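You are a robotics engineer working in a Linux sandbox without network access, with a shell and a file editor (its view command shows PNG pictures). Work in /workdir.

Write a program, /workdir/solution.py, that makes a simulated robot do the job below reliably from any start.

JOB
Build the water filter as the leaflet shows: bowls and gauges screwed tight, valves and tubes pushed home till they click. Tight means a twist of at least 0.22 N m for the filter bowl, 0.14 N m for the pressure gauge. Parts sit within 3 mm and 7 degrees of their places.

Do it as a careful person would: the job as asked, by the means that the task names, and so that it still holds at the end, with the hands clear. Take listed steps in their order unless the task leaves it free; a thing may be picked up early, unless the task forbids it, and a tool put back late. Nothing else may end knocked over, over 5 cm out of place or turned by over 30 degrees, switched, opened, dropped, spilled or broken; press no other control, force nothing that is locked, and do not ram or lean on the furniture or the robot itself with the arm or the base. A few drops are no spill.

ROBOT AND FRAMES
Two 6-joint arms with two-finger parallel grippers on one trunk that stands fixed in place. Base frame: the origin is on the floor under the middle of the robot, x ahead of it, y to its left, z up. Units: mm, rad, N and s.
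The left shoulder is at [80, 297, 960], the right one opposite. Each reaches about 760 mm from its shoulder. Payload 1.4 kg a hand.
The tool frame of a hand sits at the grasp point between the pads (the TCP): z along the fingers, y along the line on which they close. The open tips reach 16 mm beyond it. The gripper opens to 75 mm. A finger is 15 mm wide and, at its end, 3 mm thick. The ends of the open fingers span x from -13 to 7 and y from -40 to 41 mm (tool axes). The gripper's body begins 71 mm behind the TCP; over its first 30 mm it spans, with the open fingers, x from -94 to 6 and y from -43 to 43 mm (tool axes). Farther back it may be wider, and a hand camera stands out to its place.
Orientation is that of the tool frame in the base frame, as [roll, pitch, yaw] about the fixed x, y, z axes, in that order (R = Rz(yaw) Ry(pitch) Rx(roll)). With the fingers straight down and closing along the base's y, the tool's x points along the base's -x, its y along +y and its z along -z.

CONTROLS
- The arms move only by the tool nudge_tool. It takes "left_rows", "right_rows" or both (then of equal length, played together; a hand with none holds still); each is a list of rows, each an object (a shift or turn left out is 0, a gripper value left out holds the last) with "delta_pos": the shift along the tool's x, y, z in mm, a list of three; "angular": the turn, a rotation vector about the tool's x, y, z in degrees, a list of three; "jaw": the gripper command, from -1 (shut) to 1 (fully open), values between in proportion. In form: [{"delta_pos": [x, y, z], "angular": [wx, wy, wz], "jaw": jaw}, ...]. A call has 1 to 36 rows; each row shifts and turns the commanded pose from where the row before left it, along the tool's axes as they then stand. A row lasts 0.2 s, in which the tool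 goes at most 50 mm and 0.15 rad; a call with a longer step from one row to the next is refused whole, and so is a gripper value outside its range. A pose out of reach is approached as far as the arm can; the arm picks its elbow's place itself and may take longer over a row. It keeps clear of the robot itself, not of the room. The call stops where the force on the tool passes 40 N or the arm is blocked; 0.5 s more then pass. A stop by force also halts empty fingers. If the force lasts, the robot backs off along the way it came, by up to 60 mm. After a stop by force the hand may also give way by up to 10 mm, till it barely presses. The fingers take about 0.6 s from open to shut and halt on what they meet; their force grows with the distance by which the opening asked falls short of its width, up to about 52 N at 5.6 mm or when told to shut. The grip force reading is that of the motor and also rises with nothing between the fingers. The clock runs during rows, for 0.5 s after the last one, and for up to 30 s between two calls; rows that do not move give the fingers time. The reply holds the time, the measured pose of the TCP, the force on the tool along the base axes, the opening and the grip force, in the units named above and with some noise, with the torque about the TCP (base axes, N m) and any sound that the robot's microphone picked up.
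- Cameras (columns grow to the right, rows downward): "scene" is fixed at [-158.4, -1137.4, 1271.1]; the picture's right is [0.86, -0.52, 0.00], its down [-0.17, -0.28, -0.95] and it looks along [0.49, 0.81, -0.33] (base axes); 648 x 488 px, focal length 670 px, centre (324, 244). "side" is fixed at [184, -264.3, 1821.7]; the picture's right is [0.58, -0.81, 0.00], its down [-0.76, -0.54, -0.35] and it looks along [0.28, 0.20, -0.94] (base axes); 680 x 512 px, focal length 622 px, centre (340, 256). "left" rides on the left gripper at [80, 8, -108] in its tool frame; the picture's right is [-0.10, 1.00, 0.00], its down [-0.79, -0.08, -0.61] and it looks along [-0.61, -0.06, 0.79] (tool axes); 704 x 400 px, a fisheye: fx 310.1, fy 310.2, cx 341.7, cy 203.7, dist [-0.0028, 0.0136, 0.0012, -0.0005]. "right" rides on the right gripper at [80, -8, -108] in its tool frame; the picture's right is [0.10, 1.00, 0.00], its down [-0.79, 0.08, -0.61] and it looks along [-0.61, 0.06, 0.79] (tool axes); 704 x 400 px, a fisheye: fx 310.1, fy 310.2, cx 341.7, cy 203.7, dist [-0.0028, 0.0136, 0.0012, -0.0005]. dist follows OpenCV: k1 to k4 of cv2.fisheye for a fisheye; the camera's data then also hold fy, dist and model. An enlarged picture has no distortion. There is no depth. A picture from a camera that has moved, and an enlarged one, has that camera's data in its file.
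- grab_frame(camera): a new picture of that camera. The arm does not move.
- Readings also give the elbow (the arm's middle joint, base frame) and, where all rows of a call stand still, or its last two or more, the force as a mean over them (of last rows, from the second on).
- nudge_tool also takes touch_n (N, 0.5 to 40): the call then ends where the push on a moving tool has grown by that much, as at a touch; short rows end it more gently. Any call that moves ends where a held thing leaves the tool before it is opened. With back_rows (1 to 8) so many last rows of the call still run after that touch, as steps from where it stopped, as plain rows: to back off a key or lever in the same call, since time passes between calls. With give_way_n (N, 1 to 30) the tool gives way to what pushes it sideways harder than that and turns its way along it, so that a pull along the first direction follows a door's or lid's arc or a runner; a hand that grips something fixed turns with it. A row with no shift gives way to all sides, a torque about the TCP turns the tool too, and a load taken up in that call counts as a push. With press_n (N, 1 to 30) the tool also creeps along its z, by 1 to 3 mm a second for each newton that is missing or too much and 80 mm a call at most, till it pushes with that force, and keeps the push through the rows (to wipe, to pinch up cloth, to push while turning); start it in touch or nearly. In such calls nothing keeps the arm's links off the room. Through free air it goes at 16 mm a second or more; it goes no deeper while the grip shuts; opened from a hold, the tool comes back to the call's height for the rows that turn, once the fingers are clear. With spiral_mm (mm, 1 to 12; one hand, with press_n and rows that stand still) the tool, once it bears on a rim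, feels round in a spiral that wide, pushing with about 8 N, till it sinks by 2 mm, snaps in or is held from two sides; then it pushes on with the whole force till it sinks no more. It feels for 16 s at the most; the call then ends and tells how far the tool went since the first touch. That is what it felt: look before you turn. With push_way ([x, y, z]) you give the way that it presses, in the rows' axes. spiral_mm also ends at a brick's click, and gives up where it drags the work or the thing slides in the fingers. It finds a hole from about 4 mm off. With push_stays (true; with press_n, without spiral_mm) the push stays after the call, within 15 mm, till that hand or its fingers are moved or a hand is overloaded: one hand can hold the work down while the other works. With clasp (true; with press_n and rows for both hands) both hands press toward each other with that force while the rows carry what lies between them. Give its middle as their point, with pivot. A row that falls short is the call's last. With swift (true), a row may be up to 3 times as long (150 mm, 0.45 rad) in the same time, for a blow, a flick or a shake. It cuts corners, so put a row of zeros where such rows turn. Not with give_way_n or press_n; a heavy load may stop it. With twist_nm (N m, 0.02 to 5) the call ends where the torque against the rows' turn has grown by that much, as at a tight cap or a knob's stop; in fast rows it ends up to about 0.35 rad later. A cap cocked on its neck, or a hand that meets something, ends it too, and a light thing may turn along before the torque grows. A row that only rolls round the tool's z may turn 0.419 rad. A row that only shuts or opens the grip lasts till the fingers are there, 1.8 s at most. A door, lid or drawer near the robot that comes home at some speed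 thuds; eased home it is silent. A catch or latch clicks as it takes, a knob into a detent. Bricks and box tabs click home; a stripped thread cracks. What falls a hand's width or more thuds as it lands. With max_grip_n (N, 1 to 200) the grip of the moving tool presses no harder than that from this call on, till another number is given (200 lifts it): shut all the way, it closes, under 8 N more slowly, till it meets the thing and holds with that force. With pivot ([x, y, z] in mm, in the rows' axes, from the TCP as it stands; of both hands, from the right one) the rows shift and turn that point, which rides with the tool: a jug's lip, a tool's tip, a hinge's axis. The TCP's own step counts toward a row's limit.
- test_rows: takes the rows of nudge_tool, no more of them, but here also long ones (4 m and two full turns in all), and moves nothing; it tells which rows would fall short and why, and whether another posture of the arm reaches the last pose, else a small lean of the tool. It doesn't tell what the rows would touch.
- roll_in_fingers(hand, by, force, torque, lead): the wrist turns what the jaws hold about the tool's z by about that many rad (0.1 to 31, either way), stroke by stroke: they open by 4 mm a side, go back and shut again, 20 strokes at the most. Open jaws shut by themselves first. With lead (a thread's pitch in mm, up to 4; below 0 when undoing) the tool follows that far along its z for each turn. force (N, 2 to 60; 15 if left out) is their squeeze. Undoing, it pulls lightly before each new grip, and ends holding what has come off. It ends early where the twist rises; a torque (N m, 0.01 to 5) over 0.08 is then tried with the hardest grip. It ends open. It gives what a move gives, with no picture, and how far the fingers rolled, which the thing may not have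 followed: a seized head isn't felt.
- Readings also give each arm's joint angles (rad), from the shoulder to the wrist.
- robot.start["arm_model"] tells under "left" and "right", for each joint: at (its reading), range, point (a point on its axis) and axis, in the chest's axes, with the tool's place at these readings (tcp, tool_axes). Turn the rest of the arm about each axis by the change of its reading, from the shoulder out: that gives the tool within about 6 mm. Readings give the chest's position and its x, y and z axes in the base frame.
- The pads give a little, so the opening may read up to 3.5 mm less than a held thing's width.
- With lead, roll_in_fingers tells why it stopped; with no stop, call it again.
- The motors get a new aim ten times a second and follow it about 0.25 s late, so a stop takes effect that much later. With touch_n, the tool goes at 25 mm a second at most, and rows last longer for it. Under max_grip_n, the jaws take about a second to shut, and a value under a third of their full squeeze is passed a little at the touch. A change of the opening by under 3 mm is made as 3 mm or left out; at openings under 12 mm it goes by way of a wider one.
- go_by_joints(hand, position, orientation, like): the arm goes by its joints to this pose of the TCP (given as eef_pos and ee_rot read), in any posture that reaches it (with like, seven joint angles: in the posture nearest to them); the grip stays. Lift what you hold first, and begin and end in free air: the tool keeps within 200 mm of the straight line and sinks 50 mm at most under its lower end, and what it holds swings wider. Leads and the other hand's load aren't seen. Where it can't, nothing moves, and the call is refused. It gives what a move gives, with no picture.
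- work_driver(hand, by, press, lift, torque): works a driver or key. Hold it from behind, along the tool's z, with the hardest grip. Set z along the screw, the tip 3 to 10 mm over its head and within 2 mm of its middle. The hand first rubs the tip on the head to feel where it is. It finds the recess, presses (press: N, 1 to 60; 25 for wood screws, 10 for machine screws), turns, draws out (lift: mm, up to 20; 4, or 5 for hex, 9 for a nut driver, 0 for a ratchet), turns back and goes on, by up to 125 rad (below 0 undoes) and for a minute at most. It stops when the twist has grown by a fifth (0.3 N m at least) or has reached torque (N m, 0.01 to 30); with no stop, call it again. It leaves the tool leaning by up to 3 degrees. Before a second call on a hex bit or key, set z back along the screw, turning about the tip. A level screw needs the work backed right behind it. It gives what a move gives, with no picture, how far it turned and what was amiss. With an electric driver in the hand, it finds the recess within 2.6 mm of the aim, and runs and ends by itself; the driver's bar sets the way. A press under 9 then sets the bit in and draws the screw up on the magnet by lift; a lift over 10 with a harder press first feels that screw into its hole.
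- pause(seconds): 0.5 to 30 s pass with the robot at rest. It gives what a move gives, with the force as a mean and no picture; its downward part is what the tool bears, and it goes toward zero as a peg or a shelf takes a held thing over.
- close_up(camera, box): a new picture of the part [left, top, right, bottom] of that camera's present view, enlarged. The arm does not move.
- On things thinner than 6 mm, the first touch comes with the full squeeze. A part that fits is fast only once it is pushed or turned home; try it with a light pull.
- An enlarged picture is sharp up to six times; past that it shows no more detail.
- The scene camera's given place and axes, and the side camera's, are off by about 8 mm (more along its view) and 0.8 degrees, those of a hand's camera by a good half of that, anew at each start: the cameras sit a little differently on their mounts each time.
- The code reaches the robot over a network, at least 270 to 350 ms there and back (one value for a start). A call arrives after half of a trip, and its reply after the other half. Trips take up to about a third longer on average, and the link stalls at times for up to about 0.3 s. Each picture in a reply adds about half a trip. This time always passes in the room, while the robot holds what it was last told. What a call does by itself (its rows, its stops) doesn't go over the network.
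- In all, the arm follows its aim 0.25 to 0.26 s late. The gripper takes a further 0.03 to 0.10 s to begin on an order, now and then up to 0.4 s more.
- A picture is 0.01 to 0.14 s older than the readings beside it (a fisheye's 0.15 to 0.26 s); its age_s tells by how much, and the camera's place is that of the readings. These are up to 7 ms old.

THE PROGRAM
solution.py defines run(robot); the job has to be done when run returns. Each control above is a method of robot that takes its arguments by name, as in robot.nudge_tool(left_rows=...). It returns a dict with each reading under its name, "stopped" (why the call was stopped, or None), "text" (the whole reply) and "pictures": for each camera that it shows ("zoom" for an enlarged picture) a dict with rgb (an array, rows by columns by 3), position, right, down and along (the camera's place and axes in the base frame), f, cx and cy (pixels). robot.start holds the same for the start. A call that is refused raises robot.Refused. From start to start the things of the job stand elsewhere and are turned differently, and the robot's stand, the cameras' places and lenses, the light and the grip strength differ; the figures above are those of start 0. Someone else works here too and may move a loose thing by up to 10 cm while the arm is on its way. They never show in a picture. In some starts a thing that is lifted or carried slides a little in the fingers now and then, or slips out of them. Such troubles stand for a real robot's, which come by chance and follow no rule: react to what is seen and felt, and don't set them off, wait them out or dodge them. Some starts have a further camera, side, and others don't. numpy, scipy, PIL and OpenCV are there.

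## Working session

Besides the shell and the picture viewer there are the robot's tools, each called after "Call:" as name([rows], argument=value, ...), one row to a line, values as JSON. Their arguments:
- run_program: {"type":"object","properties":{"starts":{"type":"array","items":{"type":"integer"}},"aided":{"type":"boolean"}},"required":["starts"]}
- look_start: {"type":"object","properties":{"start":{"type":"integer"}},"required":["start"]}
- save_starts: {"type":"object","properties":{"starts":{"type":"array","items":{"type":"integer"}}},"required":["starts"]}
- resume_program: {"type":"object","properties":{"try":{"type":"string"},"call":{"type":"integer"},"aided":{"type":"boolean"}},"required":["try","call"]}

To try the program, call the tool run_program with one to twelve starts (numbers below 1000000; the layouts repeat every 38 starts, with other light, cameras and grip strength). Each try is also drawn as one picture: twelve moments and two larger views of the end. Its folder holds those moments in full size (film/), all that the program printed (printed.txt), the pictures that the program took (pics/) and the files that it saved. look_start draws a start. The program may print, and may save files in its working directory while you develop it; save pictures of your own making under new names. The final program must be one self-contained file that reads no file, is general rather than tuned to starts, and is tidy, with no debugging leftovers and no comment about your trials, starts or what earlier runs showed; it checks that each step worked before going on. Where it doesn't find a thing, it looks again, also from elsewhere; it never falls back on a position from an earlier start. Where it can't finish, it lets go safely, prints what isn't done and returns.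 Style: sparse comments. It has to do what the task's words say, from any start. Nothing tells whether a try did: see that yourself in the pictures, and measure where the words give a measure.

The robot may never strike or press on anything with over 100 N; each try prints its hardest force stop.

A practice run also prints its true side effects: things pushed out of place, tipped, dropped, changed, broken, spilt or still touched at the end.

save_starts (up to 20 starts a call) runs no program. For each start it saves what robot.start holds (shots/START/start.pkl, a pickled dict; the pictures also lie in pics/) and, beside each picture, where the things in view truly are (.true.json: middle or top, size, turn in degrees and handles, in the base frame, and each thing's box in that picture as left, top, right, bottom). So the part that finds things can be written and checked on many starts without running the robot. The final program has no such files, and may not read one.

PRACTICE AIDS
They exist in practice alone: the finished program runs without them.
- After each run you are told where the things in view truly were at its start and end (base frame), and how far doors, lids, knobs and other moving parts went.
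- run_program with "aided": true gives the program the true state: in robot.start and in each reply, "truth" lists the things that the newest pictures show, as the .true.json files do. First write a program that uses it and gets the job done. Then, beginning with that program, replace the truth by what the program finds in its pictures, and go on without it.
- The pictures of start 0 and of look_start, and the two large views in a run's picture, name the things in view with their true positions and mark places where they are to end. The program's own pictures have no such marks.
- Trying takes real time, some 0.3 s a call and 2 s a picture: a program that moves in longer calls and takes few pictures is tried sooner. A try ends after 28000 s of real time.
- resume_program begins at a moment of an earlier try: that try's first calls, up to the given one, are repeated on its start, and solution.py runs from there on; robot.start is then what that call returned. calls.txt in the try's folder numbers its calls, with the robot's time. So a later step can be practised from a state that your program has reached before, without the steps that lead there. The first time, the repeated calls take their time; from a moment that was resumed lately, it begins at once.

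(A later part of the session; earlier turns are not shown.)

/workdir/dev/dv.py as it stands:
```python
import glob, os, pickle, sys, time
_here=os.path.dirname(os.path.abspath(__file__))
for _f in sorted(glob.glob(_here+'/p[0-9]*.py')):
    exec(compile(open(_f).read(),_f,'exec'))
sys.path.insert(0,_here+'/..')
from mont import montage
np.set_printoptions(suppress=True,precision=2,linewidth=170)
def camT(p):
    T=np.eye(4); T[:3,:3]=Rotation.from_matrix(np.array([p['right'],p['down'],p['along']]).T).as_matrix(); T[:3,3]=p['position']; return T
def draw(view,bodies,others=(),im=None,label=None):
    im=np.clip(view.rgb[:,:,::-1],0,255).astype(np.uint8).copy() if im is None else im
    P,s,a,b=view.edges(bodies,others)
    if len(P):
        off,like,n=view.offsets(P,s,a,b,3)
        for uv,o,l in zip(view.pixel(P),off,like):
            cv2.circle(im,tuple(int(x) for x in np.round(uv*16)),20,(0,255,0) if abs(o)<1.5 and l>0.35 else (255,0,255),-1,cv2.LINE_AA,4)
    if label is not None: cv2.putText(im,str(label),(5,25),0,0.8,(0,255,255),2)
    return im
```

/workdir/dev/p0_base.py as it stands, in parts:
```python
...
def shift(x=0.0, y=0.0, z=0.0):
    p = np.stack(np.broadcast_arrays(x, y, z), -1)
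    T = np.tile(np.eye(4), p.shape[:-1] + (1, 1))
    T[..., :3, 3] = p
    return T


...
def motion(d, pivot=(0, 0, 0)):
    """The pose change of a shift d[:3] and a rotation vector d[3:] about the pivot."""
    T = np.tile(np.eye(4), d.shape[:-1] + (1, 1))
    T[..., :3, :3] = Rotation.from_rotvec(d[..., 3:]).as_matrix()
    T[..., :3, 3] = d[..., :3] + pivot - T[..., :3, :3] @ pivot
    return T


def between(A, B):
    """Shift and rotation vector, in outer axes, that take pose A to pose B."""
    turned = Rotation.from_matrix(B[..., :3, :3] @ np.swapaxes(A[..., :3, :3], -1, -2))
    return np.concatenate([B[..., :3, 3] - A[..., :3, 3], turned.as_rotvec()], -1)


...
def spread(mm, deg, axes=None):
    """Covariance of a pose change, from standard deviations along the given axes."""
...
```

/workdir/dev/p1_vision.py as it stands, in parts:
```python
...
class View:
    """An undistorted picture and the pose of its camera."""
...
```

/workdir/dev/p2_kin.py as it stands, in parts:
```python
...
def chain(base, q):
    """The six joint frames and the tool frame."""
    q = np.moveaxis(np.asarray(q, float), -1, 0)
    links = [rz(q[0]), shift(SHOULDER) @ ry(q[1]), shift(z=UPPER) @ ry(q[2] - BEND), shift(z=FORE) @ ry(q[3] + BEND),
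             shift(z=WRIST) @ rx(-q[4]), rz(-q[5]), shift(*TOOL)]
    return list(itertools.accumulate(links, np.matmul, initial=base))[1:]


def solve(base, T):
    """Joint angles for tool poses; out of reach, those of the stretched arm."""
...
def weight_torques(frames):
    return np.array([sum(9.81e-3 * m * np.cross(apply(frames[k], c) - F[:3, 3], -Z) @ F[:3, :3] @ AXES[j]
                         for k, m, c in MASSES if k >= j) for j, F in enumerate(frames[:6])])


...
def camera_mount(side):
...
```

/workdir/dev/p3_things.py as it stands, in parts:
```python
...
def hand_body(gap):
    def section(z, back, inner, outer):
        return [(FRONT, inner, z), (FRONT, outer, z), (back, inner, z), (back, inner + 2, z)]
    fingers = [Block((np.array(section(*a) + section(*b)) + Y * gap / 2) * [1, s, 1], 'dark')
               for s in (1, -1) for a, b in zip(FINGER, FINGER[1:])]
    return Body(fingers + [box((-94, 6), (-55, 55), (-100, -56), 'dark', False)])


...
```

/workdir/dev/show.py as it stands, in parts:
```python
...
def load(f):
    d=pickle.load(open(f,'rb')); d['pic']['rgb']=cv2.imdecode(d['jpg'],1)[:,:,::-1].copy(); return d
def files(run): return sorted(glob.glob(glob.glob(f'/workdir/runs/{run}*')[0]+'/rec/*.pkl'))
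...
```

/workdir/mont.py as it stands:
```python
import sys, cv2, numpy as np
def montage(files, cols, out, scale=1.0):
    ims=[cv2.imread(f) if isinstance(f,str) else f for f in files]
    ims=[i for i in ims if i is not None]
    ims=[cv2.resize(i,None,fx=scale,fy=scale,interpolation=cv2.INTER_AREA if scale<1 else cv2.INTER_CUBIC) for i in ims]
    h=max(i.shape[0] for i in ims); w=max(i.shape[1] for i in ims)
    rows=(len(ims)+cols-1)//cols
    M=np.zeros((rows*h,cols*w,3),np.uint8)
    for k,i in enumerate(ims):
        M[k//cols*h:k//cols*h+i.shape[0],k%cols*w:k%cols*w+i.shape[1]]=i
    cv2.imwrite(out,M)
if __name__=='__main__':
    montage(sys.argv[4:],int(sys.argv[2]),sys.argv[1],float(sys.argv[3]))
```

Call:
run_program(starts=[38], aided=true)

```text
start 38: the program ran to its end; ended at 351 s after 210 calls; force stops 0; side effects: none; picture: runs/009_start38/film.png
truly, at the start (base frame, mm): bowl gasket middle [415.0, 73.0, 755.0], turned -90.0 degrees; sediment cartridge middle [530.0, 405.0, 782.0], turned 81.0 degrees; bowl gasket middle [415.0, -15.0, 755.0], turned -90.0 degrees; carbon cartridge middle [364.0, 328.0, 782.0], turned 160.0 degrees; bowl gasket middle [415.0, -103.0, 755.0], turned -90.0 degrees; polishing cartridge middle [474.0, 238.0, 782.0], turned -152.0 degrees; filter bowl middle [761.0, -331.0, 767.0], turned 51.0 degrees; filter bowl middle [372.0, -457.0, 767.0], turned 25.0 degrees; filter bowl middle [429.0, -338.0, 767.0], turned -175.0 degrees; pressure gauge middle [401.0, 182.0, 757.0], turned 7.0 degrees; inlet valve middle [576.0, 281.0, 751.0], turned -152.0 degrees; inlet tube middle [492.0, -380.0, 781.0], turned -90.0 degrees; pressure gauge middle [632.0, 356.0, 757.0], turned 103.0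 degrees; outlet valve middle [481.0, -471.0, 751.0], turned 135.0 degrees; outlet tube middle [548.0, -380.0, 781.0], turned -90.0 degrees
truly, at the end (base frame, mm): bowl gasket middle [415.0, 73.0, 755.0], turned -90.0 degrees; sediment cartridge middle [530.0, 405.0, 782.0], turned 81.0 degrees; bowl gasket middle [415.0, -15.0, 755.0], turned -90.0 degrees; carbon cartridge middle [364.0, 328.0, 782.0], turned 160.0 degrees; bowl gasket middle [415.0, -103.0, 755.0], turned -90.0 degrees; polishing cartridge middle [474.0, 238.0, 782.0], turned -152.0 degrees; filter bowl middle [761.0, -331.0, 767.0], turned 51.0 degrees; filter bowl middle [372.0, -457.0, 767.0], turned 25.0 degrees; filter bowl middle [429.0, -338.0, 767.0], turned -175.0 degrees; pressure gauge middle [401.0, 182.0, 757.0], turned 7.0 degrees; inlet valve middle [576.0, 281.0, 751.0], turned -152.0 degrees; inlet tube middle [492.0, -380.0, 781.0], turned -90.0 degrees; pressure gauge middle [632.0, 356.0, 757.0], turned 103.0 degrees; outlet valve middle [481.0, -471.0, 751.0], turned 135.0 degrees; outlet tube middle [548.0, -380.0, 781.0], turned -90.0 degrees; leaflet middle [738.0, -8.0, 873.0], turned -89.0 degrees
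err [ 3.1 -2.9 -0.3] yaw 51/51.0 tilt 91.4/91
[  88   134s] bowl None 
[  88   134s] gauge [ 78.6 381.3  15.4] err [11.6 10.2 -0.1] yaw -59/103.0 tilt 0.4/0
[  88   134s] gauge [-10.3 431.7  15.5] err [-77.3  60.7  -0. ] yaw -161/103.0 tilt 0.0/0
[  88   134s] polishing cartridge [-93.2 256.8  43.5] err [-2.2  3.8  1.5] yaw -26/-152.0 tilt 0.9/0
[  88   134s] carbon cartridge [-192.1  351.    44.7] err [8.9 8.  2.7] yaw -145/160.0 tilt 0.3/0
[  88   134s] sediment cartridge [-26.2 427.   44.6] err [8.8 7.  2.6] yaw -25/81.0 tilt 0.2/0
[  99   144s] [-4.8 -0.1 -3.1] [ 3.6 -2.1  4.7] [ 0.3 -0.3 -0.7] [-0.7  0.2  0.9] [ 0.8 -0.6 -2.2] [-0.4 -0.2  1.6] [ 0.4 -0.7 -1.1] [-0.5 -0.2  3.6] [-0.8 -0.1 -5.2]
[ 109   151s] [ 0.1 -1.6  0.5] [-0.8 -0.8 -0. ] [-0.4 -0.7 -0.1] [-0.5  1.2 -1.3] [2.1 0.4 1.7] [-0.3  0.8  1.2] [-0.1  0.7 -2. ] [ 1.6 -0.   1.8] [-1.3  0.8 -1.1]
[ 119   158s] [-2.2  0.1 -7.2] [-1.7 -0.3  1.3] [-0.1 -0.9 -3.1] [-0.5 -0.8  3.7] [ 1.2 -0.7 -2.5] [0.4 0.9 1.9] [-0.6  0.8  1.1] [ 2.1 -0.1 -1.3] [-2.8  0.9  0.5]
[ 129   166s] [-2.6  1.  -8.2] [-1.1  0.2  2.5] [ 0.8 -0.8 -1. ] [-1.4  0.3 -1.3] [ 1.7 -1.4 -0. ] [-2.6  0.8  0.1] [ 2.5 -1.5  1.8] [-4.6  2.4 -6. ] [ 1.8 -0.8  2.5]
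[ 139   173s] [-1.   0.2  2.9] [ 0.4 -1.3 -0.9] [-0.   0.2  0.6] [-0.6  0.5 -0.9] [ 2.6 -1.3  4.2] [-1.7  0.3 -1.7] [ 0.4 -0.5  0.1] [-1.6  0.4 -0.1] [-0.6  0.  -2.3]
[ 149   180s] [-0.5 -1.3 -1.8] [0.5 0.6 0.4] [-0.2  0.9 -0.9] [0.4 1.1 0.5] [ 0.8  0.  -1.2] [ 0.9 -0.4  4. ] [-1.   0.9 -3.1] [ 0.1 -0.3  1.6] [-1.5  0.9 -2.3]
[ 160   190s] [-1.4  4.2  0.6] [-0.2 -0.9 -0.5] [ 0.1 -0.5  0.4] [ 0.6 -0.5  1. ] [ 0.8 -0.3  0.7] [-0.6  1.8 -1.1] [-0.9  0.8 -0.4] [-0.8 -0.2 -1.8] [ 2.3 -0.1  2.6]
[ 170   196s] [ 0.3 -1.9  1.1] [ 0.3  0.1 -0.4] [ 0.2 -0.  -0.5] [ 0.4 -0.   0.5] [-0.   0.4  0.2] [ 0.4  0.6 -0.9] [-2.7 -0.3 -2.5] [0.1 0.4 1.6] [1.  0.6 1.4]
[ 180   203s] [-0.8 -0.4 -1.4] [ 0.   0.4 -0.1] [ 0.5 -0.3  0.6] [-1.8 -0.6 -2.5] [-0.  -0.3 -0.4] [-0.1  0.1 -0.5] [ 0.   0.1 -0.1] [-0.1  0.  -0. ] [-0.7 -0.1 -0.8]
[ 190   210s] [-1.5 -0.4 -2.5] [-0.2 -0.3 -1.9] [2.  0.2 2.7] [-1.7 -0.4 -1.6] [0.9 0.2 1. ] [-0.   0.2  0.4] [-1.5 -0.1 -2. ] [0.2 0.1 0.6] [0.7 0.3 1.6]
[ 200   216s] [ 0.3  0.  -2.3] [0.3 1.3 2. ] [-0.3  0.2  1.6] [ 0.2 -0.3  1.4] [-0.6  0.9  1. ] [ 0.7  0.5 -1.7] [-0.6  0.3  0.4] [0.1 0.6 1.2] [0.3 0.6 1. ]
[ 210   223s] [-1.9 -1.7 -1.1] [ 0.2 -0.4  0.2] [-0.2  0.  -0.3] [-0.4 -0.1 -0.2] [-0.1  0.3  0.2] [-0.2  0.  -3.2] [0.4 0.2 1.6] [-1.  -0.2 -1.7] [1.8 0.4 1.3]
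```

```bash
cd /workdir; cut -c1-230 runs/009_start38/printed.txt | head -175 | sed 's/  */ /g'
```

```text
[ 1 2s] route 3 0.1s
[ 3 4s] fit manifold share 0.98 n 242 step [-39.6 26.5 30.3 -5. -1.1 -6. ] sd [18. 18. 18. 4. 4. 4.] f 463
[ 3 5s] route 3 0.4s
[ 5 9s] fit other share 0.74 n 125 step [-4. -3.6 -0.3 -0.4 0.1 -0. ] sd [7.2 7.4 6.9 0.9 0.9 0.9] f 609
[ 5 9s] fit manifold share 0.99 n 185 step [ 3.8 1. 1.7 -0.8 -0.3 0.1] sd [13.5 17.2 17.1 1.5 1.5 1.5] f 609
[ 7 12s] fit other share 0.54 n 74 step [-0.3 -0. -0. -0.2 0.1 0.1] sd [1.3 1.3 1.4 0.7 0.7 0.8] f 459
[ 7 12s] fit manifold share 0.97 n 216 step [ 0.3 0.1 -1.5 0.1 0.1 0. ] sd [3.4 3.5 2.7 0.5 0.9 0.6] f 459
[ 9 15s] fit other share 0.80 n 128 step [ 0. -0.1 -0.1 -0.4 0.1 0.1] sd [1.1 1.1 1.2 0.6 0.4 0.7] f 559
[ 9 15s] fit manifold share 0.96 n 193 step [-0. -1.3 0.1 -0.2 0.7 -0.1] sd [3.7 3.1 2. 0.6 0.8 0.4] f 559
[ 11 17s] fit other share 0.82 n 142 step [-0.1 0.2 -0.1 -0.1 0. 0. ] sd [0.9 0.9 1. 0.4 0.3 0.6] f 636
[ 11 17s] fit manifold share 0.99 n 194 step [-14.1 6.6 -13.1 0.8 1.4 -0.2] sd [2.6 2.5 2.1 0.4 0.4 0.3] f 636
[ 13 19s] fit other share 0.77 n 139 step [ 0.3 -0.5 0.1 0. 0.1 0. ] sd [0.9 0.9 0.9 0.3 0.3 0.6] f 784
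[ 13 19s] fit manifold share 0.96 n 171 step [ 7.7 -5.1 9.4 -0.7 -1. 0.1] sd [2.1 2.3 1.7 0.3 0.4 0.3] f 784
[ 15 22s] fit other share 0.54 n 91 step [ 0.1 -0.4 0.1 0. 0. 0. ] sd [0.8 0.9 0.9 0.3 0.3 0.5] f 511
[ 15 22s] fit manifold share 0.98 n 229 step [ 6. -2.5 4.3 -0.4 -0.7 0. ] sd [2.4 2.5 1.9 0.3 0.4 0.4] f 511
[ 15 22s] base [-17.07 21.56 9.05 1.32 -0.65 -0.92] off [-0.8 2.66 -1.23 3.07 3. -0.03] sag [ 0. 0.01 -0.11 -0.15 0.35 0. ] lash [-0.15 0.25 0.17 0.29 -0.1 -0.02] mount [ 4.09 -4.15 -2.41 0.08 -0.52 -0.
[ 18 27s] fit manifold share 0.92 n 220 step [-38.8 -26.4 30.4 1.4 -3.5 1.5] sd [18. 18. 18. 4. 4. 4.] f 471
[ 18 28s] route 3 0.3s
[ 20 31s] fit other share 0.68 n 118 step [-0.6 1.9 -0.1 -0.5 0. 0.1] sd [7.2 7.4 6.9 0.9 0.9 0.9] f 665
[ 20 31s] fit manifold share 1.00 n 210 step [ 5.1 -6.7 -2.5 0.5 -1.7 0.2] sd [13. 15.7 16. 1.5 1.7 1.5] f 665
[ 22 35s] fit other share 0.84 n 147 step [-0. 0.1 0.1 -0.1 0.2 0.1] sd [1.3 1.3 1.4 0.7 0.7 0.7] f 773
[ 22 35s] fit manifold share 0.92 n 138 step [ 5.5 -3.1 1.4 -0.6 -0.1 -0.3] sd [4.5 4.7 3.1 1. 1. 0.5] f 773
[ 24 37s] fit other share 0.65 n 105 step [-0.5 0.3 -0.1 -0. -0.2 -0.1] sd [1. 1. 1.1 0.4 0.3 0.7] f 538
[ 24 37s] fit manifold share 0.06 n 11 step [-3.7 -1. -1.8 -0. 0.4 0. ] sd [3.2 3. 2.4 0.5 0.5 0.4] f 538
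[ 26 40s] fit other share 0.46 n 73 step [-0.4 0.2 -0. 0. -0.1 -0. ] sd [0.9 0.9 1. 0.4 0.3 0.6] f 550
[ 26 40s] fit manifold share 0.92 n 155 step [-2.6 -2.6 -0.4 -0.2 0.3 -0.1] sd [3.8 3.4 2.7 0.5 0.7 0.4] f 550
[ 28 42s] fit other share 0.65 n 104 step [-0.3 -0.1 0. 0.1 -0.1 -0.2] sd [0.9 0.9 1. 0.3 0.3 0.6] f 569
[ 28 42s] fit manifold share 0.99 n 175 step [-0. 0.3 0.6 -0.3 0.2 -0. ] sd [3. 3.1 2.3 0.5 0.5 0.4] f 569
[ 30 46s] fit other share 0.75 n 129 step [-0.1 0. 0. 0.1 -0.1 -0. ] sd [0.9 0.9 0.9 0.3 0.3 0.6] f 624
[ 30 46s] fit manifold share 1.00 n 236 step [ 0.8 -2. -0.4 -0.1 -0. -0.3] sd [2.5 2.4 1.9 0.4 0.5 0.3] f 624
[ 32 50s] fit other share 0.53 n 91 step [-0.2 0.1 0.2 0.1 -0.1 -0.1] sd [0.8 0.8 0.9 0.3 0.3 0.5] f 642
[ 32 50s] fit manifold share 0.91 n 157 step [-0.8 0.8 -0.1 0.2 0.2 0. ] sd [2.3 2.4 1.8 0.4 0.4 0.3] f 642
[ 32 50s] base [-5.8 4.76 -2.42 0.02 0.01 -0.76] off [ 0.43 0.43 -0.95 5.22 0.71 -2.86] sag [ 0. 0.02 -0.03 0.08 0.81 0. ] lash [-0.12 -0.08 0.01 -0.01 -0.07 -0.05] mount [-0.46 -1.23 -0.42 -0.11 -0.53 -0.43]
[ 35 57s] fit gasket share 0.90 n 77 step [ 1.6 -2.1 -0.3 0.2 0.1 -0.9] sd [7.3 7.2 1.3 0.8 0.8 7. ] f 432
[ 36 58s] fit gasket share 0.98 n 158 step [ 0.3 -0. -0. 0.2 0.8 -1.9] sd [5.9 5.6 1.6 0.9 0.9 5. ] f 1734
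[ 36 58s] see gasket True (array([-152.6, 92.7, 15. ]), 'err [-2.6 4.7 -0. ] yaw -17/-90.0 tilt 0.7/0')
[ 36 58s] fit gasket share 0.82 n 60 step [ 1.8 0.5 -0.3 0.1 0.1 -0.1] sd [7.3 7.2 1.2 0.8 0.8 7. ] f 432
[ 37 59s] fit gasket share 0.97 n 152 step [ 0.9 -0.7 -0.7 0.3 0.8 -2.3] sd [5.8 5.5 1.5 0.9 0.9 5. ] f 1747
[ 37 59s] see gasket True (array([-152. , 4.5, 14.7]), 'err [-2. 4.5 -0.3] yaw -23/-90.0 tilt 0.7/0')
[ 37 59s] fit gasket share 0.88 n 64 step [ 1.6 42.7 -0.6 0.3 0.1 -0.5] sd [7.2 7.1 1.1 0.8 0.8 7. ] f 432
[ 38 60s] fit gasket share 0.98 n 128 step [ 1.2 -0.6 -0.2 0.2 0.6 -0.2] sd [5.6 5.4 1.3 0.9 0.9 5. ] f 1735
[ 38 60s] see gasket True (array([-152.1, 92.1, 14.8]), 'err [-2.1 4.1 -0.2] yaw -20/-90.0 tilt 0.6/0')
[ 38 60s] fit inlet tube share 0.36 n 18 step [ 0.6 -6.6 0. -0.1 0.1 -0.1] sd [7.2 7.1 1. 0.8 0.8 7. ] f 432
[ 39 61s] fit inlet tube share 0.10 n 8 step [ 1.2 -0.3 -0. 0. 0. 0. ] sd [5.5 5.4 1.3 0.9 0.9 5. ] f 1692
[ 39 61s] see inlet tube False 
[ 39 61s] fit inlet tube share 0.19 n 9 step [-2. -2. -0. -0. 0.1 0.1] sd [7.2 7.1 1. 0.8 0.8 7. ] f 432
[ 39 61s] fit inlet tube share 0.22 n 11 step [-3.4 2.9 -0.1 -0. -0.1 0. ] sd [7.2 7.1 1. 0.8 0.8 7. ] f 432
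[ 39 61s] fit inlet valve share 0.30 n 23 step [14.8 11.8 -0.3 0.1 -0.1 0.6] sd [7.2 7.1 1.1 0.8 0.8 7. ] f 432
[ 39 61s] fit inlet valve share 0.14 n 11 step [-10.9 6.5 -0.1 0. 0. 1. ] sd [7.2 7.1 1. 0.8 0.8 7. ] f 432
[ 39 61s] fit inlet valve share 0.27 n 20 step [-29. 7.3 -0.2 0. 0.1 0.2] sd [7.2 7.1 1. 0.8 0.8 7. ] f 432
[ 39 62s] fit bowl share 0.12 n 4 step [-0.7 6.7 -0.2 0. 0. -0.2] sd [7.2 7.2 1.4 0.8 0.8 7. ] f 432
[ 39 62s] fit bowl share 0.00 n 0 step [-0. -0. -0. 0. -0. 0.] sd [7.2 7.1 1.3 0.8 0.8 7. ] f 432
[ 39 62s] fit gauge share 0.56 n 48 step [ 3.1 -3.6 0.1 -0. -0. -1.6] sd [7.2 7.1 1.1 0.8 0.8 7. ] f 432
[ 40 63s] fit gauge share 0.39 n 56 step [-1.3 -0.2 0.2 -0. 0. 4.2] sd [5.6 5.4 1.4 0.9 0.9 5. ] f 892
[ 40 63s] see gauge False 
[ 40 63s] fit gauge share 0.14 n 10 step [ -8.7 -10.6 -0.2 -0. -0.1 2.3] sd [7.2 7.2 1.4 0.8 0.8 7. ] f 432
[ 40 63s] fit gauge share 0.06 n 4 step [ 5. -10.4 0.2 0. -0. 0.3] sd [7.2 7.2 1.3 0.8 0.8 7. ] f 432
[ 40 63s] fit gauge share 0.16 n 12 step [-9.3 0.6 -0.5 0. 0.1 -0.8] sd [7.2 7.2 1.3 0.8 0.8 7. ] f 432
[ 40 63s] fit polishing cartridge share 0.68 n 104 step [ 1. -1.8 1. 0.4 1. -10.7] sd [7.2 7.1 1.2 0.8 0.8 7. ] f 432
[ 41 65s] fit polishing cartridge share 0.74 n 129 step [ 0.5 -0.7 2.4 0.5 0.9 -8.6] sd [5.5 5.4 1.5 0.9 0.9 5. ] f 512
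[ 41 65s] see polishing cartridge True (array([-93.2, 256.8, 43.5]), 'err [-2.2 3.8 1.5] yaw -26/-152.0 tilt 0.9/0')
[ 41 65s] fit carbon cartridge share 0.00 n 0 step [-0. 0. 0. 0. 0. 0.] sd [7.2 7.1 1.2 0.8 0.8 7. ] f 432
[ 41 65s] fit carbon cartridge share 0.05 n 3 step [-2.6 1.8 0. 0. 0. -3. ] sd [7.2 7.1 1.2 0.8 0.8 7. ] f 432
[ 41 65s] fit carbon cartridge share 0.00 n 0 step [0. 0. 0. 0. 0. 0.] sd [7.2 7.2 1.3 0.8 0.8 7. ] f 432
[ 41 65s] fit sediment cartridge share 0.46 n 12 step [-7.4 -1.7 -0.2 -0. 0.1 -0.6] sd [7.1 7.1 1.1 0.8 0.8 7. ] f 432
[ 42 66s] fit sediment cartridge share 0.25 n 13 step [-4.6 -1.4 -0.3 -0.1 0.2 -0.3] sd [5.4 5.4 1.4 0.8 0.9 5. ] f 1598
[ 42 66s] see sediment cartridge False 
[ 42 66s] fit sediment cartridge share 0.00 n 0 step [0. 0. 0. 0. 0. 0.] sd [7.2 7.2 1.5 0.8 0.8 7. ] f 432
[ 42 66s] fit sediment cartridge share 0.00 n 0 step [0. 0. 0. 0. 0. 0.] sd [7.2 7.2 1.3 0.8 0.8 7. ] f 432
[ 44 70s] fit inlet tube share 0.25 n 11 step [-10.9 -0.1 -1.2 -0.1 0.1 0.1] sd [7.7 7.4 2.2 0.8 0.8 7. ] f 372
[ 44 70s] fit inlet tube share 0.30 n 13 step [-12.8 3.3 -1.7 -0. 0.2 0. ] sd [7.7 7.4 2.3 0.8 0.8 7. ] f 372
[ 44 70s] fit inlet tube share 0.34 n 11 step [ 9.1 -1.2 1.3 0. -0.2 2.1] sd [7.7 7.5 2.5 0.8 0.8 7. ] f 372
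[ 44 70s] fit inlet valve share 0.62 n 52 step [-6. -4.4 -0.6 -0.1 0.1 -2.2] sd [7.7 7.5 2.4 0.8 0.8 7. ] f 372
[ 45 72s] fit inlet valve share 0.87 n 175 step [-5.7 1.4 7.3 0.5 -0.6 -0.1] sd [6.8 6.3 3.4 0.9 1. 5. ] f 1734
[ 45 72s] fit inlet valve share 0.87 n 213 step [-5.8 1.5 7.3 0.5 -0.8 -0.1] sd [6.8 6.3 3.3 0.9 1. 5. ] f 1734
[ 45 72s] fit inlet valve share 0.88 n 216 step [-5.7 1.5 7.1 0.6 -0.9 -0.1] sd [6.8 6.3 3.3 0.9 1. 5. ] f 1734
[ 45 72s] fit inlet valve share 0.87 n 175 step [-5.7 1.4 7.3 0.5 -0.6 -0.1] sd [6.8 6.3 3.4 0.9 1. 5. ] f 1734
[ 45 72s] see inlet valve True (array([ 14. , 303.8, 9.8]), 'err [ 9.8 10.7 3.1] yaw -62/-152.0 tilt 90.3/90')
[ 45 73s] fit bowl share 0.14 n 12 step [-1. -1.4 0. -0. 0. -9.6] sd [7.4 7.3 1.4 0.8 0.8 7. ] f 372
[ 45 73s] fit bowl share 0.00 n 0 step [ 0. 0. 0. 0. -0. -0.] sd [7.4 7.3 1.3 0.8 0.8 7. ] f 372
[ 45 73s] fit gauge share 0.46 n 32 step [-3.5 -3.1 0.1 -0. -0. -0.1] sd [7.4 7.3 1.4 0.8 0.8 7. ] f 372
[ 46 74s] fit gauge share 0.39 n 45 step [-5.6 1.9 0.2 -0.2 0.1 -3.7] sd [6.1 5.9 1.8 0.9 0.9 5. ] f 772
[ 46 74s] see gauge False 
[ 46 74s] fit gauge share 0.43 n 26 step [-0.4 1.3 0.2 0. -0.2 -0.1] sd [7.4 7.4 1.6 0.8 0.8 7. ] f 372
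[ 47 75s] fit gauge share 1.00 n 176 step [-7.4 -0.3 -0.7 0.4 0.3 0.8] sd [6.1 6. 2.1 0.9 0.9 5. ] f 1753
[ 47 75s] see gauge True (array([ 78.6, 381.3, 15.4]), 'err [11.6 10.2 -0.1] yaw -59/103.0 tilt 0.4/0')
[ 47 75s] fit gauge share 0.41 n 26 step [ 2.3 0.7 0.1 0. -0. -0. ] sd [7.3 7.3 1.3 0.8 0.8 7. ] f 372
[ 48 76s] fit gauge share 0.26 n 45 step [-4.5 2.1 -0.2 0. 0.1 0. ] sd [5.9 5.8 1.7 0.9 0.9 5. ] f 1759
[ 48 76s] see gauge False 
[ 48 76s] fit gauge share 0.34 n 22 step [11.3 10.8 0.5 0. 0. 0. ] sd [7.3 7.3 1.3 0.8 0.8 7. ] f 372
[ 48 76s] fit carbon cartridge share 0.83 n 77 step [-1.7 1.2 0.4 0.1 -0.2 1.7] sd [7.3 7.2 1.3 0.8 0.8 7. ] f 372
[ 49 78s] fit carbon cartridge share 0.95 n 167 step [-1.4 0.7 5.6 0.3 0. -8.2] sd [5.8 5.7 1.6 0.9 0.9 5. ] f 835
[ 49 78s] see carbon cartridge True (array([-192.1, 351. , 44.7]), 'err [8.9 8. 2.7] yaw -145/160.0 tilt 0.3/0')
[ 49 78s] fit sediment cartridge share 1.00 n 68 step [0.4 0.8 0.5 0.1 0.1 0. ] sd [7.2 7.2 1.2 0.8 0.8 7. ] f 372
[ 50 79s] fit sediment cartridge share 0.99 n 176 step [-7.8 -3.7 4.7 0.4 -0.1 0.2] sd [5.7 5.6 1.6 0.9 0.9 5. ] f 1751
[ 50 79s] see sediment cartridge True (array([-26.2, 427. , 44.6]), 'err [8.8 7. 2.6] yaw -25/81.0 tilt 0.2/0')
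[ 52 82s] fit inlet tube share 0.23 n 7 step [ -0.7 -15.7 0.2 -0. 0. -0.2] sd [7.3 7.2 1.4 0.8 0.8 7. ] f 371
[ 52 82s] fit inlet tube share 0.40 n 10 step [ 1.5 9.5 -0.1 -0.1 0. -0.2] sd [7.3 7.2 1.4 0.8 0.8 7. ] f 371
[ 53 83s] fit inlet tube share 0.30 n 13 step [-2.1 0.8 -0.3 -0.2 0.2 -0.2] sd [5.7 5.6 1.9 0.9 0.9 5. ] f 1380
[ 53 83s] see inlet tube False 
[ 53 83s] fit inlet tube share 0.03 n 1 step [ 1.4 -1. 0.1 -0. -0. 0.9] sd [7.3 7.2 1.5 0.8 0.8 7. ] f 371
[ 53 83s] fit bowl share 0.00 n 0 step [ 0. -0. 0. -0. -0. -0.] sd [7.3 7.2 1.8 0.8 0.8 7. ] f 371
[ 53 83s] fit gauge share 0.00 n 0 step [0. 0. 0. 0. 0. 0.] sd [7.3 7.2 1.5 0.8 0.8 7. ] f 371
[ 53 83s] fit gauge share 0.14 n 10 step [ 6.4 -9. 0.6 -0. -0. 0. ] sd [7.3 7.2 1.6 0.8 0.8 7. ] f 371
[ 53 83s] fit gauge share 0.71 n 10 step [-3.3 6.5 0. 0. 0. -1.1] sd [7.3 7.2 1.5 0.8 0.8 7. ] f 371
[ 54 85s] fit gauge share 0.80 n 16 step [-2.3 0.3 -0.1 0. 0. -0.5] sd [5.8 5.6 2. 0.9 0.9 5. ] f 683
[ 54 85s] see gauge True (array([-10.3, 431.7, 15.5]), 'err [-77.3 60.7 -0. ] yaw -161/103.0 tilt 0.0/0')
[ 57 90s] fit inlet tube share 0.64 n 23 step [ 4.3 -6.5 0.6 -0.1 -0.1 -0.5] sd [7.3 7.2 1.6 0.8 0.8 7. ] f 331
[ 58 91s] fit inlet tube share 0.43 n 37 step [ 1. -2.4 0.7 -0.1 -0.1 -1.3] sd [5.9 5.6 2.1 0.9 0.9 5. ] f 1734
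[ 58 91s] see inlet tube False 
[ 58 91s] fit inlet tube share 0.69 n 25 step [-3.3 5.6 -0.4 0. 0. -0.1] sd [7.3 7.2 1.6 0.8 0.8 7. ] f 331
[ 59 92s] fit inlet tube share 0.45 n 39 step [-1.6 1.1 -0.1 -0. 0. -1.6] sd [5.9 5.6 2.2 0.9 0.9 5. ] f 1759
[ 59 92s] see inlet tube False 
[ 59 92s] fit inlet tube share 0.63 n 24 step [-1.8 6.7 -0.5 0. -0. -0.7] sd [7.3 7.2 1.5 0.8 0.8 7. ] f 331
[ 60 93s] fit inlet tube share 0.62 n 57 step [ 1.3 -1.6 -0.5 -0.1 0.2 -3.2] sd [5.8 5.5 2. 0.9 0.9 5. ] f 1761
[ 60 93s] see inlet tube True (array([ -75.5, -364.7, 41.3]), 'err [-2.5 0.3 0.3] yaw 35/-90.0 tilt 0.3/0')
[ 60 93s] fit outlet tube share 0.21 n 8 step [ 0.4 -3.7 0.1 -0. -0. -0.4] sd [7.2 7.2 1.4 0.8 0.8 7. ] f 331
[ 60 93s] fit outlet tube share 0.20 n 7 step [ 2.5 1.3 0. -0. -0. 2.7] sd [7.3 7.2 1.4 0.8 0.8 7. ] f 331
[ 60 93s] fit outlet tube share 0.39 n 12 step [-2.9 -2.6 0.1 -0. 0. -1.8] sd [7.3 7.2 1.5 0.8 0.8 7. ] f 331
[ 61 94s] fit outlet tube share 0.12 n 9 step [-0.6 2. -0.4 0. 0. 0.6] sd [5.8 5.5 2.1 0.9 0.9 5. ] f 1351
[ 61 94s] see outlet tube False 
[ 61 95s] fit outlet valve share 0.53 n 39 step [ 1.1 -3.7 0.2 0. -0. -3.8] sd [7.3 7.2 1.5 0.8 0.8 7. ] f 331
[ 62 96s] fit outlet valve share 0.58 n 62 step [ 0.2 -0.7 -0.5 -0. 0.1 -1.6] sd [5.8 5.5 2.1 0.9 0.9 5. ] f 1174
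[ 62 96s] fit outlet valve share 0.52 n 67 step [ 0.6 -0.7 -0.7 0. 0.1 -1.6] sd [5.8 5.5 2.1 0.9 0.9 5. ] f 1174
[ 62 96s] fit outlet valve share 0.55 n 71 step [ 0.6 -0.8 -0.7 0.1 0.2 -1.6] sd [5.8 5.5 2.1 0.9 0.9 5. ] f 1174
[ 62 96s] fit outlet valve share 0.58 n 62 step [ 0.2 -0.8 -0.5 -0. 0.1 -1.6] sd [5.8 5.5 2.1 0.9 0.9 5. ] f 1174
[ 62 96s] see outlet valve True (array([ -79. , -465.3, 8.6]), 'err [ 0.2 -3.7 1.9] yaw 45/135.0 tilt 90.0/90')
[ 62 96s] fit bowl share 0.70 n 72 step [ 2.7 -3.5 -0.1 -0.1 0.4 3.5] sd [7.2 7.1 1.2 0.8 0.8 7. ] f 331
[ 63 98s] fit bowl share 0.44 n 124 step [ 0.5 -1.2 -1.3 -0.1 0.9 -0. ] sd [5.6 5.4 1.6 0.8 0.9 5. ] f 1011
[ 63 98s] see bowl False 
[ 63 98s] fit bowl share 0.37 n 14 step [ 4.1 0.7 0.4 -0.1 0. 5.5] sd [7.2 7.2 1.8 0.8 0.8 7. ] f 331
[ 64 99s] fit bowl share 0.39 n 67 step [ 2.2 -3.5 1.4 -0.1 -0.1 6.2] sd [5.6 5.6 2.5 0.8 0.9 5. ] f 1737
[ 64 99s] see bowl False 
[ 64 99s] fit bowl share 0.18 n 16 step [-3.1 -9.5 0.1 -0. 0. -7.5] sd [7.2 7.1 1.3 0.8 0.8 7. ] f 331
[ 64 99s] fit bowl share 0.16 n 14 step [ -2.9 -15.6 0.4 0.1 0.1 0.5] sd [7.2 7.1 1.2 0.8 0.8 7. ] f 331
[ 64 99s] fit bowl share 0.06 n 3 step [ 2.5 -4.1 0.5 -0. 0. 2.5] sd [7.2 7.3 2.1 0.8 0.8 7. ] f 331
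[ 66 102s] fit outlet tube share 0.33 n 11 step [-6.8 3.6 -0.6 0.1 0. -0.1] sd [7.8 7.3 2. 0.8 0.8 7. ] f 380
[ 66 102s] fit outlet tube share 0.29 n 10 step [ 6.5 22. -0.3 0.1 -0.1 0.2] sd [7.8 7.3 2. 0.8 0.8 7. ] f 380
[ 66 102s] fit outlet tube share 0.12 n 6 step [ 5.3 9.9 -0.3 -0. -0. -0.6] sd [7.8 7.3 1.8 0.8 0.8 7. ] f 380
[ 66 102s] fit bowl share 0.78 n 111 step [ 2.6 0.2 -0.5 -0.1 0.8 5.1] sd [7.8 7.3 1.7 0.8 0.8 7. ] f 380
[ 67 104s] fit bowl share 0.55 n 172 step [-0.2 0.6 -1.1 -0.2 1.6 0.3] sd [7. 5.9 2.3 0.9 0.9 5. ] f 1051
[ 67 104s] see bowl True (array([-135.3, -324.3, 26.8]), 'err [-0.2 -1.4 -0.2] yaw -175/-175.0 tilt 88.6/91')
[ 67 104s] fit bowl share 0.39 n 50 step [-2.6 -2.4 -0.1 0. 0. 14.7] sd [7.5 7.2 1.3 0.8 0.8 7. ] f 380
[ 68 105s] fit bowl share 0.37 n 42 step [ 1.2 0.1 0.2 -0. -0.1 0.1] sd [6.3 5.7 1.7 0.9 0.9 5. ] f 336
[ 68 105s] see bowl False 
[ 68 105s] fit bowl share 0.08 n 8 step [-1.5 5.4 -0.1 0. -0.1 -0.1] sd [7.5 7.2 1.3 0.8 0.8 7. ] f 380
[ 68 105s] fit bowl share 0.13 n 11 step [14. -0.3 0.3 -0.1 0.1 -0. ] sd [7.5 7.2 1.2 0.8 0.8 7. ] f 380
[ 68 105s] fit bowl share 0.12 n 11 step [-9.7 5.3 -0. 0.1 0. 0.1] sd [7.5 7.2 1.4 0.8 0.8 7. ] f 380
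[ 70 107s] fit outlet tube share 0.00 n 0 step [0. 0. 0. 0. 0. 0.] sd [7.5 7.3 1.6 0.8 0.8 7. ] f 330
[ 70 107s] fit outlet tube share 0.28 n 11 step [ 2.4 -2.7 0.2 -0. -0. -3.1] sd [7.5 7.4 2.2 0.8 0.8 7. ] f 330
[ 70 107s] fit outlet tube share 0.57 n 28 step [-2.3 -4.7 -0.2 0. -0. -0.3] sd [7.5 7.3 1.6 0.8 0.8 7. ] f 330
[ 71 108s] fit outlet tube share 0.24 n 21 step [0. 0.1 0.1 0. 0.1 0.1] sd [6.3 5.8 2.2 0.9 0.9 5. ] f 1028
[ 71 108s] see outlet tube False 
[ 71 109s] fit bowl share 0.68 n 80 step [ 2.1 4.3 0.3 -0.3 0.2 -0. ] sd [7.5 7.4 2.3 0.8 0.8 7. ] f 330
[ 72 110s] fit bowl share 0.63 n 205 step [ 0.8 1.8 -2.2 -1.1 1.1 1. ] sd [6.4 6. 3.2 0.9 0.9 5. ] f 1338
[ 72 110s] see bowl True (array([ 198.5, -319.6, 26.7]), 'err [ 3.1 -2.9 -0.3] yaw 51/51.0 tilt 91.4/91')
[ 72 110s] fit bowl share 0.00 n 0 step [ 0. 0. 0. 0. 0. -0.] sd [7.3 7.2 1.2 0.8 0.8 7. ] f 330
[ 72 110s] fit bowl share 0.10 n 8 step [ 4.1 -2.5 0.1 -0. 0. 3.4] sd [7.3 7.3 1.3 0.8 0.8 7. ] f 330
[ 75 115s] fit bowl share 0.03 n 2 step [ 0. -0.5 0. -0. -0. -0.2] sd [7.2 7.2 1.9 0.8 0.8 7. ] f 331
[ 75 115s] fit bowl share 0.05 n 3 step [-0.7 1.4 -0.1 0. 0. 0.4] sd [7.2 7.2 1.8 0.8 0.8 7. ] f 331
[ 75 115s] fit bowl share 0.15 n 10 step [-6.6 -2.4 0.1 -0. 0. -9.7] sd [7.2 7.1 1.2 0.8 0.8 7. ] f 331
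[ 77 118s] fit bowl share 0.00 n 0 step [-0. 0. 0. 0. 0. 0.] sd [7.3 7.2 1.3 0.8 0.8 7. ] f 436
[ 82 126s] fit outlet tube share 1.00 n 36 step [ 1.2 -5.1 0.3 0. 0. 3.1] sd [7.2 7.2 1.5 0.8 0.8 7. ] f 332
[ 83 127s] fit outlet tube share 0.45 n 38 step [-0.5 0.1 1. -0.6 -0.5 -1.2] sd [5.7 5.5 2.1 0.8 0.9 5. ] f 1514
[ 83 127s] see outlet tube True (array([ 10.6, -415. , 6.4]), 'err [ 27.6 -50. -34.6] yaw -58/-90.0 tilt 89.3/0')
[ 83 127s] fit bowl share 0.17 n 11 step [-2.4 -8.6 0.2 -0. 0. -8.5] sd [7.2 7.1 1.2 0.8 0.8 7. ] f 332
[ 83 127s] fit bowl share 0.00 n 0 step [0. 0. 0. 0. 0. 0.] sd [7.2 7.2 1.6 0.8 0.8 7. ] f 332
[ 83 127s] fit bowl share 0.13 n 7 step [ -2.6 -24.4 0.9 -0.1 0. 12.9] sd [7.2 7.1 1.2 0.8 0.8 7. ] f 332
[ 85 130s] fit bowl share 0.36 n 44 step [-3.8 -2.8 0.3 -0.1 0.1 13.2] sd [7.6 7.3 1.4 0.8 0.8 7. ] f 331
[ 86 131s] fit bowl share 0.29 n 53 step [ 1. -1.4 3.2 -0.5 0.7 1.6] sd [6.5 5.8 1.9 0.9 0.9 5. ] f 536
[ 86 131s] see bowl False 
[ 86 131s] fit bowl share 0.06 n 5 step [ 11.3 -10. 0. -0.1 -0. 0.5] sd [7.6 7.3 1.4 0.8 0.8 7. ] f 331
[ 86 131s] fit bowl share 0.09 n 10 step [-8.8 -6.9 0.3 -0. 0.1 -1.3] sd [7.5 7.3 1.5 0.8 0.8 7. ] f 331
[ 88 134s] fit bowl share 0.05 n 4 step [ -6.8 -23.6 -1.4 -0.3 0.1 -0.2] sd [7.5 7.4 2. 0.8 0.8 7. ] f 547
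[ 88 134s] fit bowl share 0.14 n 20 step [ 3.6 -7.9 0.1 -0. -0. -1.4] sd [7.5 7.4 1.8 0.8 0.8 7. ] f 547
```

```bash
cd /workdir/dev; cat > a1.py <<'EOF'
from dv import *
import show, rec
B=shift(60,300,960); mt=camera_mount(1); M=shift(565,-15,740); rows=[]
for f in show.files('009'):
    d=show.load(f)
    if d['hand']=='left' and d['n']<16:
        v=View(d['pic'],d['T0'],d['balance']); F=v.fit([MANIFOLD],[LEAFLET.at(shift(85)),hand_body(75).at(d['tool'])],np.zeros(3),spread(30,4) if d['n']==3 else spread(8,1))
        if F.share>0.7: rows.append((d['n'],d['q'],M@inv(motion(F.step))@v.T))
cams=pickle.load(open('cams006.pkl','rb'))
for i,e in enumerate(rec.load('006_start38')):
    if e['tag']=='man' and e['hand']=='left': rows.append((100+i,solve(B,camT(e['pic'])@inv(mt)),cams['006_start38',i]))
for n,q,C in rows:
    qt=solve(shift(*[0,0,4])@B,C@inv(mt@shift(0,0,0))); print(n,(q/DEG).round(0),((qt-q)/DEG).round(1),weight_torques(chain(B,q)).round(1))
EOF
python3 a1.py
```

```text
3 [-32. -17.  95.  80.   0.   0.] [ 1.9  1.3  1.5  0.6  2.6 -4.2] [ 0.   2.9  5.3  0.8 -0.   0. ]
5 [-37.  47.  44.  64.   7.  -7.] [ 0.3  3.7 -3.9  4.2  3.1 -2.6] [ 0.  11.9  5.8  0.9 -0.1 -0. ]
7 [-22.  50.  46.  55. -28.   7.] [-0.4  4.  -4.4  4.8  3.5 -2.3] [ 0.  12.4  5.9  1.   0.3 -0. ]
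9 [-29.  57.  30.  69.  -1.  75.] [-0.9  1.7 -0.2  2.1  3.9 -1.6] [ 0.  12.7  5.7  0.9  0.   0. ]
11 [-31.  34.  68.  48.  -4.  69.] [-0.6  3.4 -4.8  3.9  3.7 -1.7] [ 0.  10.7  6.   1.   0.  -0. ]
13 [-38.  35.  64.  57.  -1.  68.] [-0.6  2.5 -1.3  2.9  3.7 -1.8] [ 0.  10.6  5.9  0.9  0.   0. ]
15 [-34.  35.  76.  36.   2.  12.] [-0.1  3.2 -2.5  3.7  2.7 -2.4] [ 0.  10.9  6.1  1.1 -0.   0. ]
100 [-35.  40.  57.  61.   4. -46.] [ 0.5  4.5 -5.7  5.2  3.1 -2.7] [ 0.  11.2  5.8  0.8 -0.  -0. ]
101 [-13.  51.  47.  67. -31. -56.] [ -0.3   7.5 -11.6   8.5   3.7  -2.1] [ 0.  12.1  5.6  0.6  0.3  0. ]
102 [-51.  28.  76.  57.  33. 105.] [-0.3  3.  -1.   1.8  3.6 -2.3] [ 0.   9.6  5.7  0.7 -0.3  0. ]
103 [-28.  -3. 132.   3.  -2.  69.] [-0.7  3.5 -0.9  1.6  3.3 -1.9] [ 0.   5.5  5.9  1.4  0.  -0. ]
104 [ -14.   18.   93.   41.  -32. -107.] [-0.7  4.9 -5.5  5.1  3.7 -2.1] [ 0.   8.5  5.9  0.9  0.3 -0. ]
105 [ -1.  17. 107.  26. -40.  10.] [-1.1  3.4 -2.2  2.9  3.6 -1.6] [ 0.   8.1  5.7  1.   0.4 -0. ]
106 [-14.  58.  32.  74. -21.  47.] [-0.9  2.2 -1.7  3.2  3.9 -1.4] [ 0.  12.6  5.5  0.7  0.2  0. ]
107 [-10.  45.  51.  67. -37. -40.] [-0.6  5.8 -7.6  6.3  3.7 -2. ] [ 0.  11.6  5.6  0.6  0.4 -0. ]
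108 [-24.  -8. 148. -16. -12. -35.] [ 1.5  4.7 -2.3  2.3  1.4 -3.2] [ 0.   4.4  5.5  1.5  0.1 -0. ]
109 [-36.  42.  54.  57.  -8. -46.] [ 0.5  4.8 -5.9  5.5  3.1 -2.7] [ 0.  11.5  5.9  1.   0.1  0. ]
110 [-52.  28.  91.  35.  40.  78.] [ 0.1  2.9 -0.9  1.6  3.  -2.9] [ 0.   9.7  5.7  0.9 -0.4 -0. ]
111 [-30.  36.  69.  55.  -2. -76.] [ 0.3  5.2 -6.7  5.8  3.2 -2.7] [ 0.  10.7  5.8  0.8  0.  -0. ]
112 [-12.   1. 147. -24. -29.  41.] [-0.7  4.3 -1.6  1.6  3.2 -1.9] [0.  5.2 5.  1.5 0.2 0. ]
113 [-18.  16. 104.  21. -18.   3.] [ 0.1  3.4 -2.2  3.2  2.9 -2.3] [0.  8.4 6.  1.2 0.2 0. ]
```

```bash
cd /workdir/dev; cat >> a1.py <<'EOF'
from scipy.optimize import least_squares
Q=np.array([r[1] for r in rows]); C=np.array([r[2] for r in rows]); tau=np.array([weight_torques(chain(B,q)) for q in Q])
def model(x): return chain(motion(x[:6],B[:3,3])@B,Q+x[6:12]+x[12:18]*tau)[-1]@mt@motion(x[18:24])
sd=np.r_[20,20,20,[.4*DEG]*3,[3*DEG]*6,[.1*DEG]*3,[DEG]*3,5,5,5,[.6*DEG]*3]
def raw(x): return between(model(x),C)/[1,1,1,DEG,DEG,DEG]
s=least_squares(lambda u:np.r_[(raw(u*sd)/[1,1,1,.2,.2,.2]).ravel(),u],np.zeros(24),loss='soft_l1')
for r,e in zip(rows,raw(s.x*sd)): print(r[0],e.round(1))
print(s.x*sd/np.r_[1,1,1,[DEG]*15,1,1,1,[DEG]*3])
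EOF
python3 a1.py | tail -23; head -16 ../runs/009_start38/calls.txt | tr '\n' ';'; python3 show.py 009 3 0.6 9 11 13
```

```text
113 [-18.  16. 104.  21. -18.   3.] [ 0.1  3.4 -2.2  3.2  2.9 -2.3] [0.  8.4 6.  1.2 0.2 0. ]
3 [ 2.   1.8 -3.1 -0.3 -0.4 -0. ]
5 [ 0.2 -0.4 -0.1  0.1 -0.   0.1]
7 [-0.3  0.6 -0.1  0.2 -0.1 -0.1]
9 [-2.5  1.2 -0.9 -0.  -0.4 -0.1]
11 [ 6.7 -2.1  9.1 -0.8 -1.4  0.2]
13 [ 0.3 -0.4  0.3  0.1 -0.   0. ]
15 [-0.3 -1.8  0.5 -0.   0.4 -0.2]
100 [ 0.  -0.1  0.5 -0.1 -0.   0.1]
101 [-0.3  0.5  0.9  0.1  0.1  0.2]
102 [ 0.7 -0.5 -1.3  0.3  0.2  0. ]
103 [-0.6 -0.1  0.3 -0.   0.1 -0.1]
104 [-1.  -0.5  0.6  0.  -0.1 -0.1]
105 [ 0.8 -0.6 -0.1 -0.   0.2 -0.2]
106 [-2.3  1.2 -0.7  0.1 -0.1  0. ]
107 [-0.1 -1.  -0.1  0.1  0.1 -0.1]
108 [-0.5  0.7 -0.4 -0.2  0.  -0. ]
109 [-0.1  0.6  0.3 -0.  -0.1  0.1]
110 [ 0.8 -0.3 -0.6  0.3  0.5  0.1]
111 [ 0.4 -0.1 -0.2 -0.   0.1 -0. ]
112 [-0.6  0.2  0.3 -0.  -0.  -0.1]
113 [ 0.7  0.8  0.5 -0.1  0.1  0.2]
[12.78 -0.58  1.83  0.61 -0.24 -0.02 -0.97  0.6   0.3   3.06  3.15 -1.27  0.    0.02 -0.09  0.54  0.35  0.    3.57 -5.61 -1.32 -0.1  -0.12 -0.16]
1 3.1 s nudge_tool;2 6.1 s nudge_tool;3 6.4 s close_up;4 13.2 s nudge_tool;5 13.6 s close_up;6 16.9 s nudge_tool;7 17.2 s close_up;8 21.2 s nudge_tool;9 21.6 s close_up;10 23.7 s nudge_tool;11 24.0 s close_up;12 26.2 s nudge_tool;13 26.6 s close_up;14 30.2 s nudge_tool;15 30.5 s close_up;16 35.9 s nudge_tool;
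```

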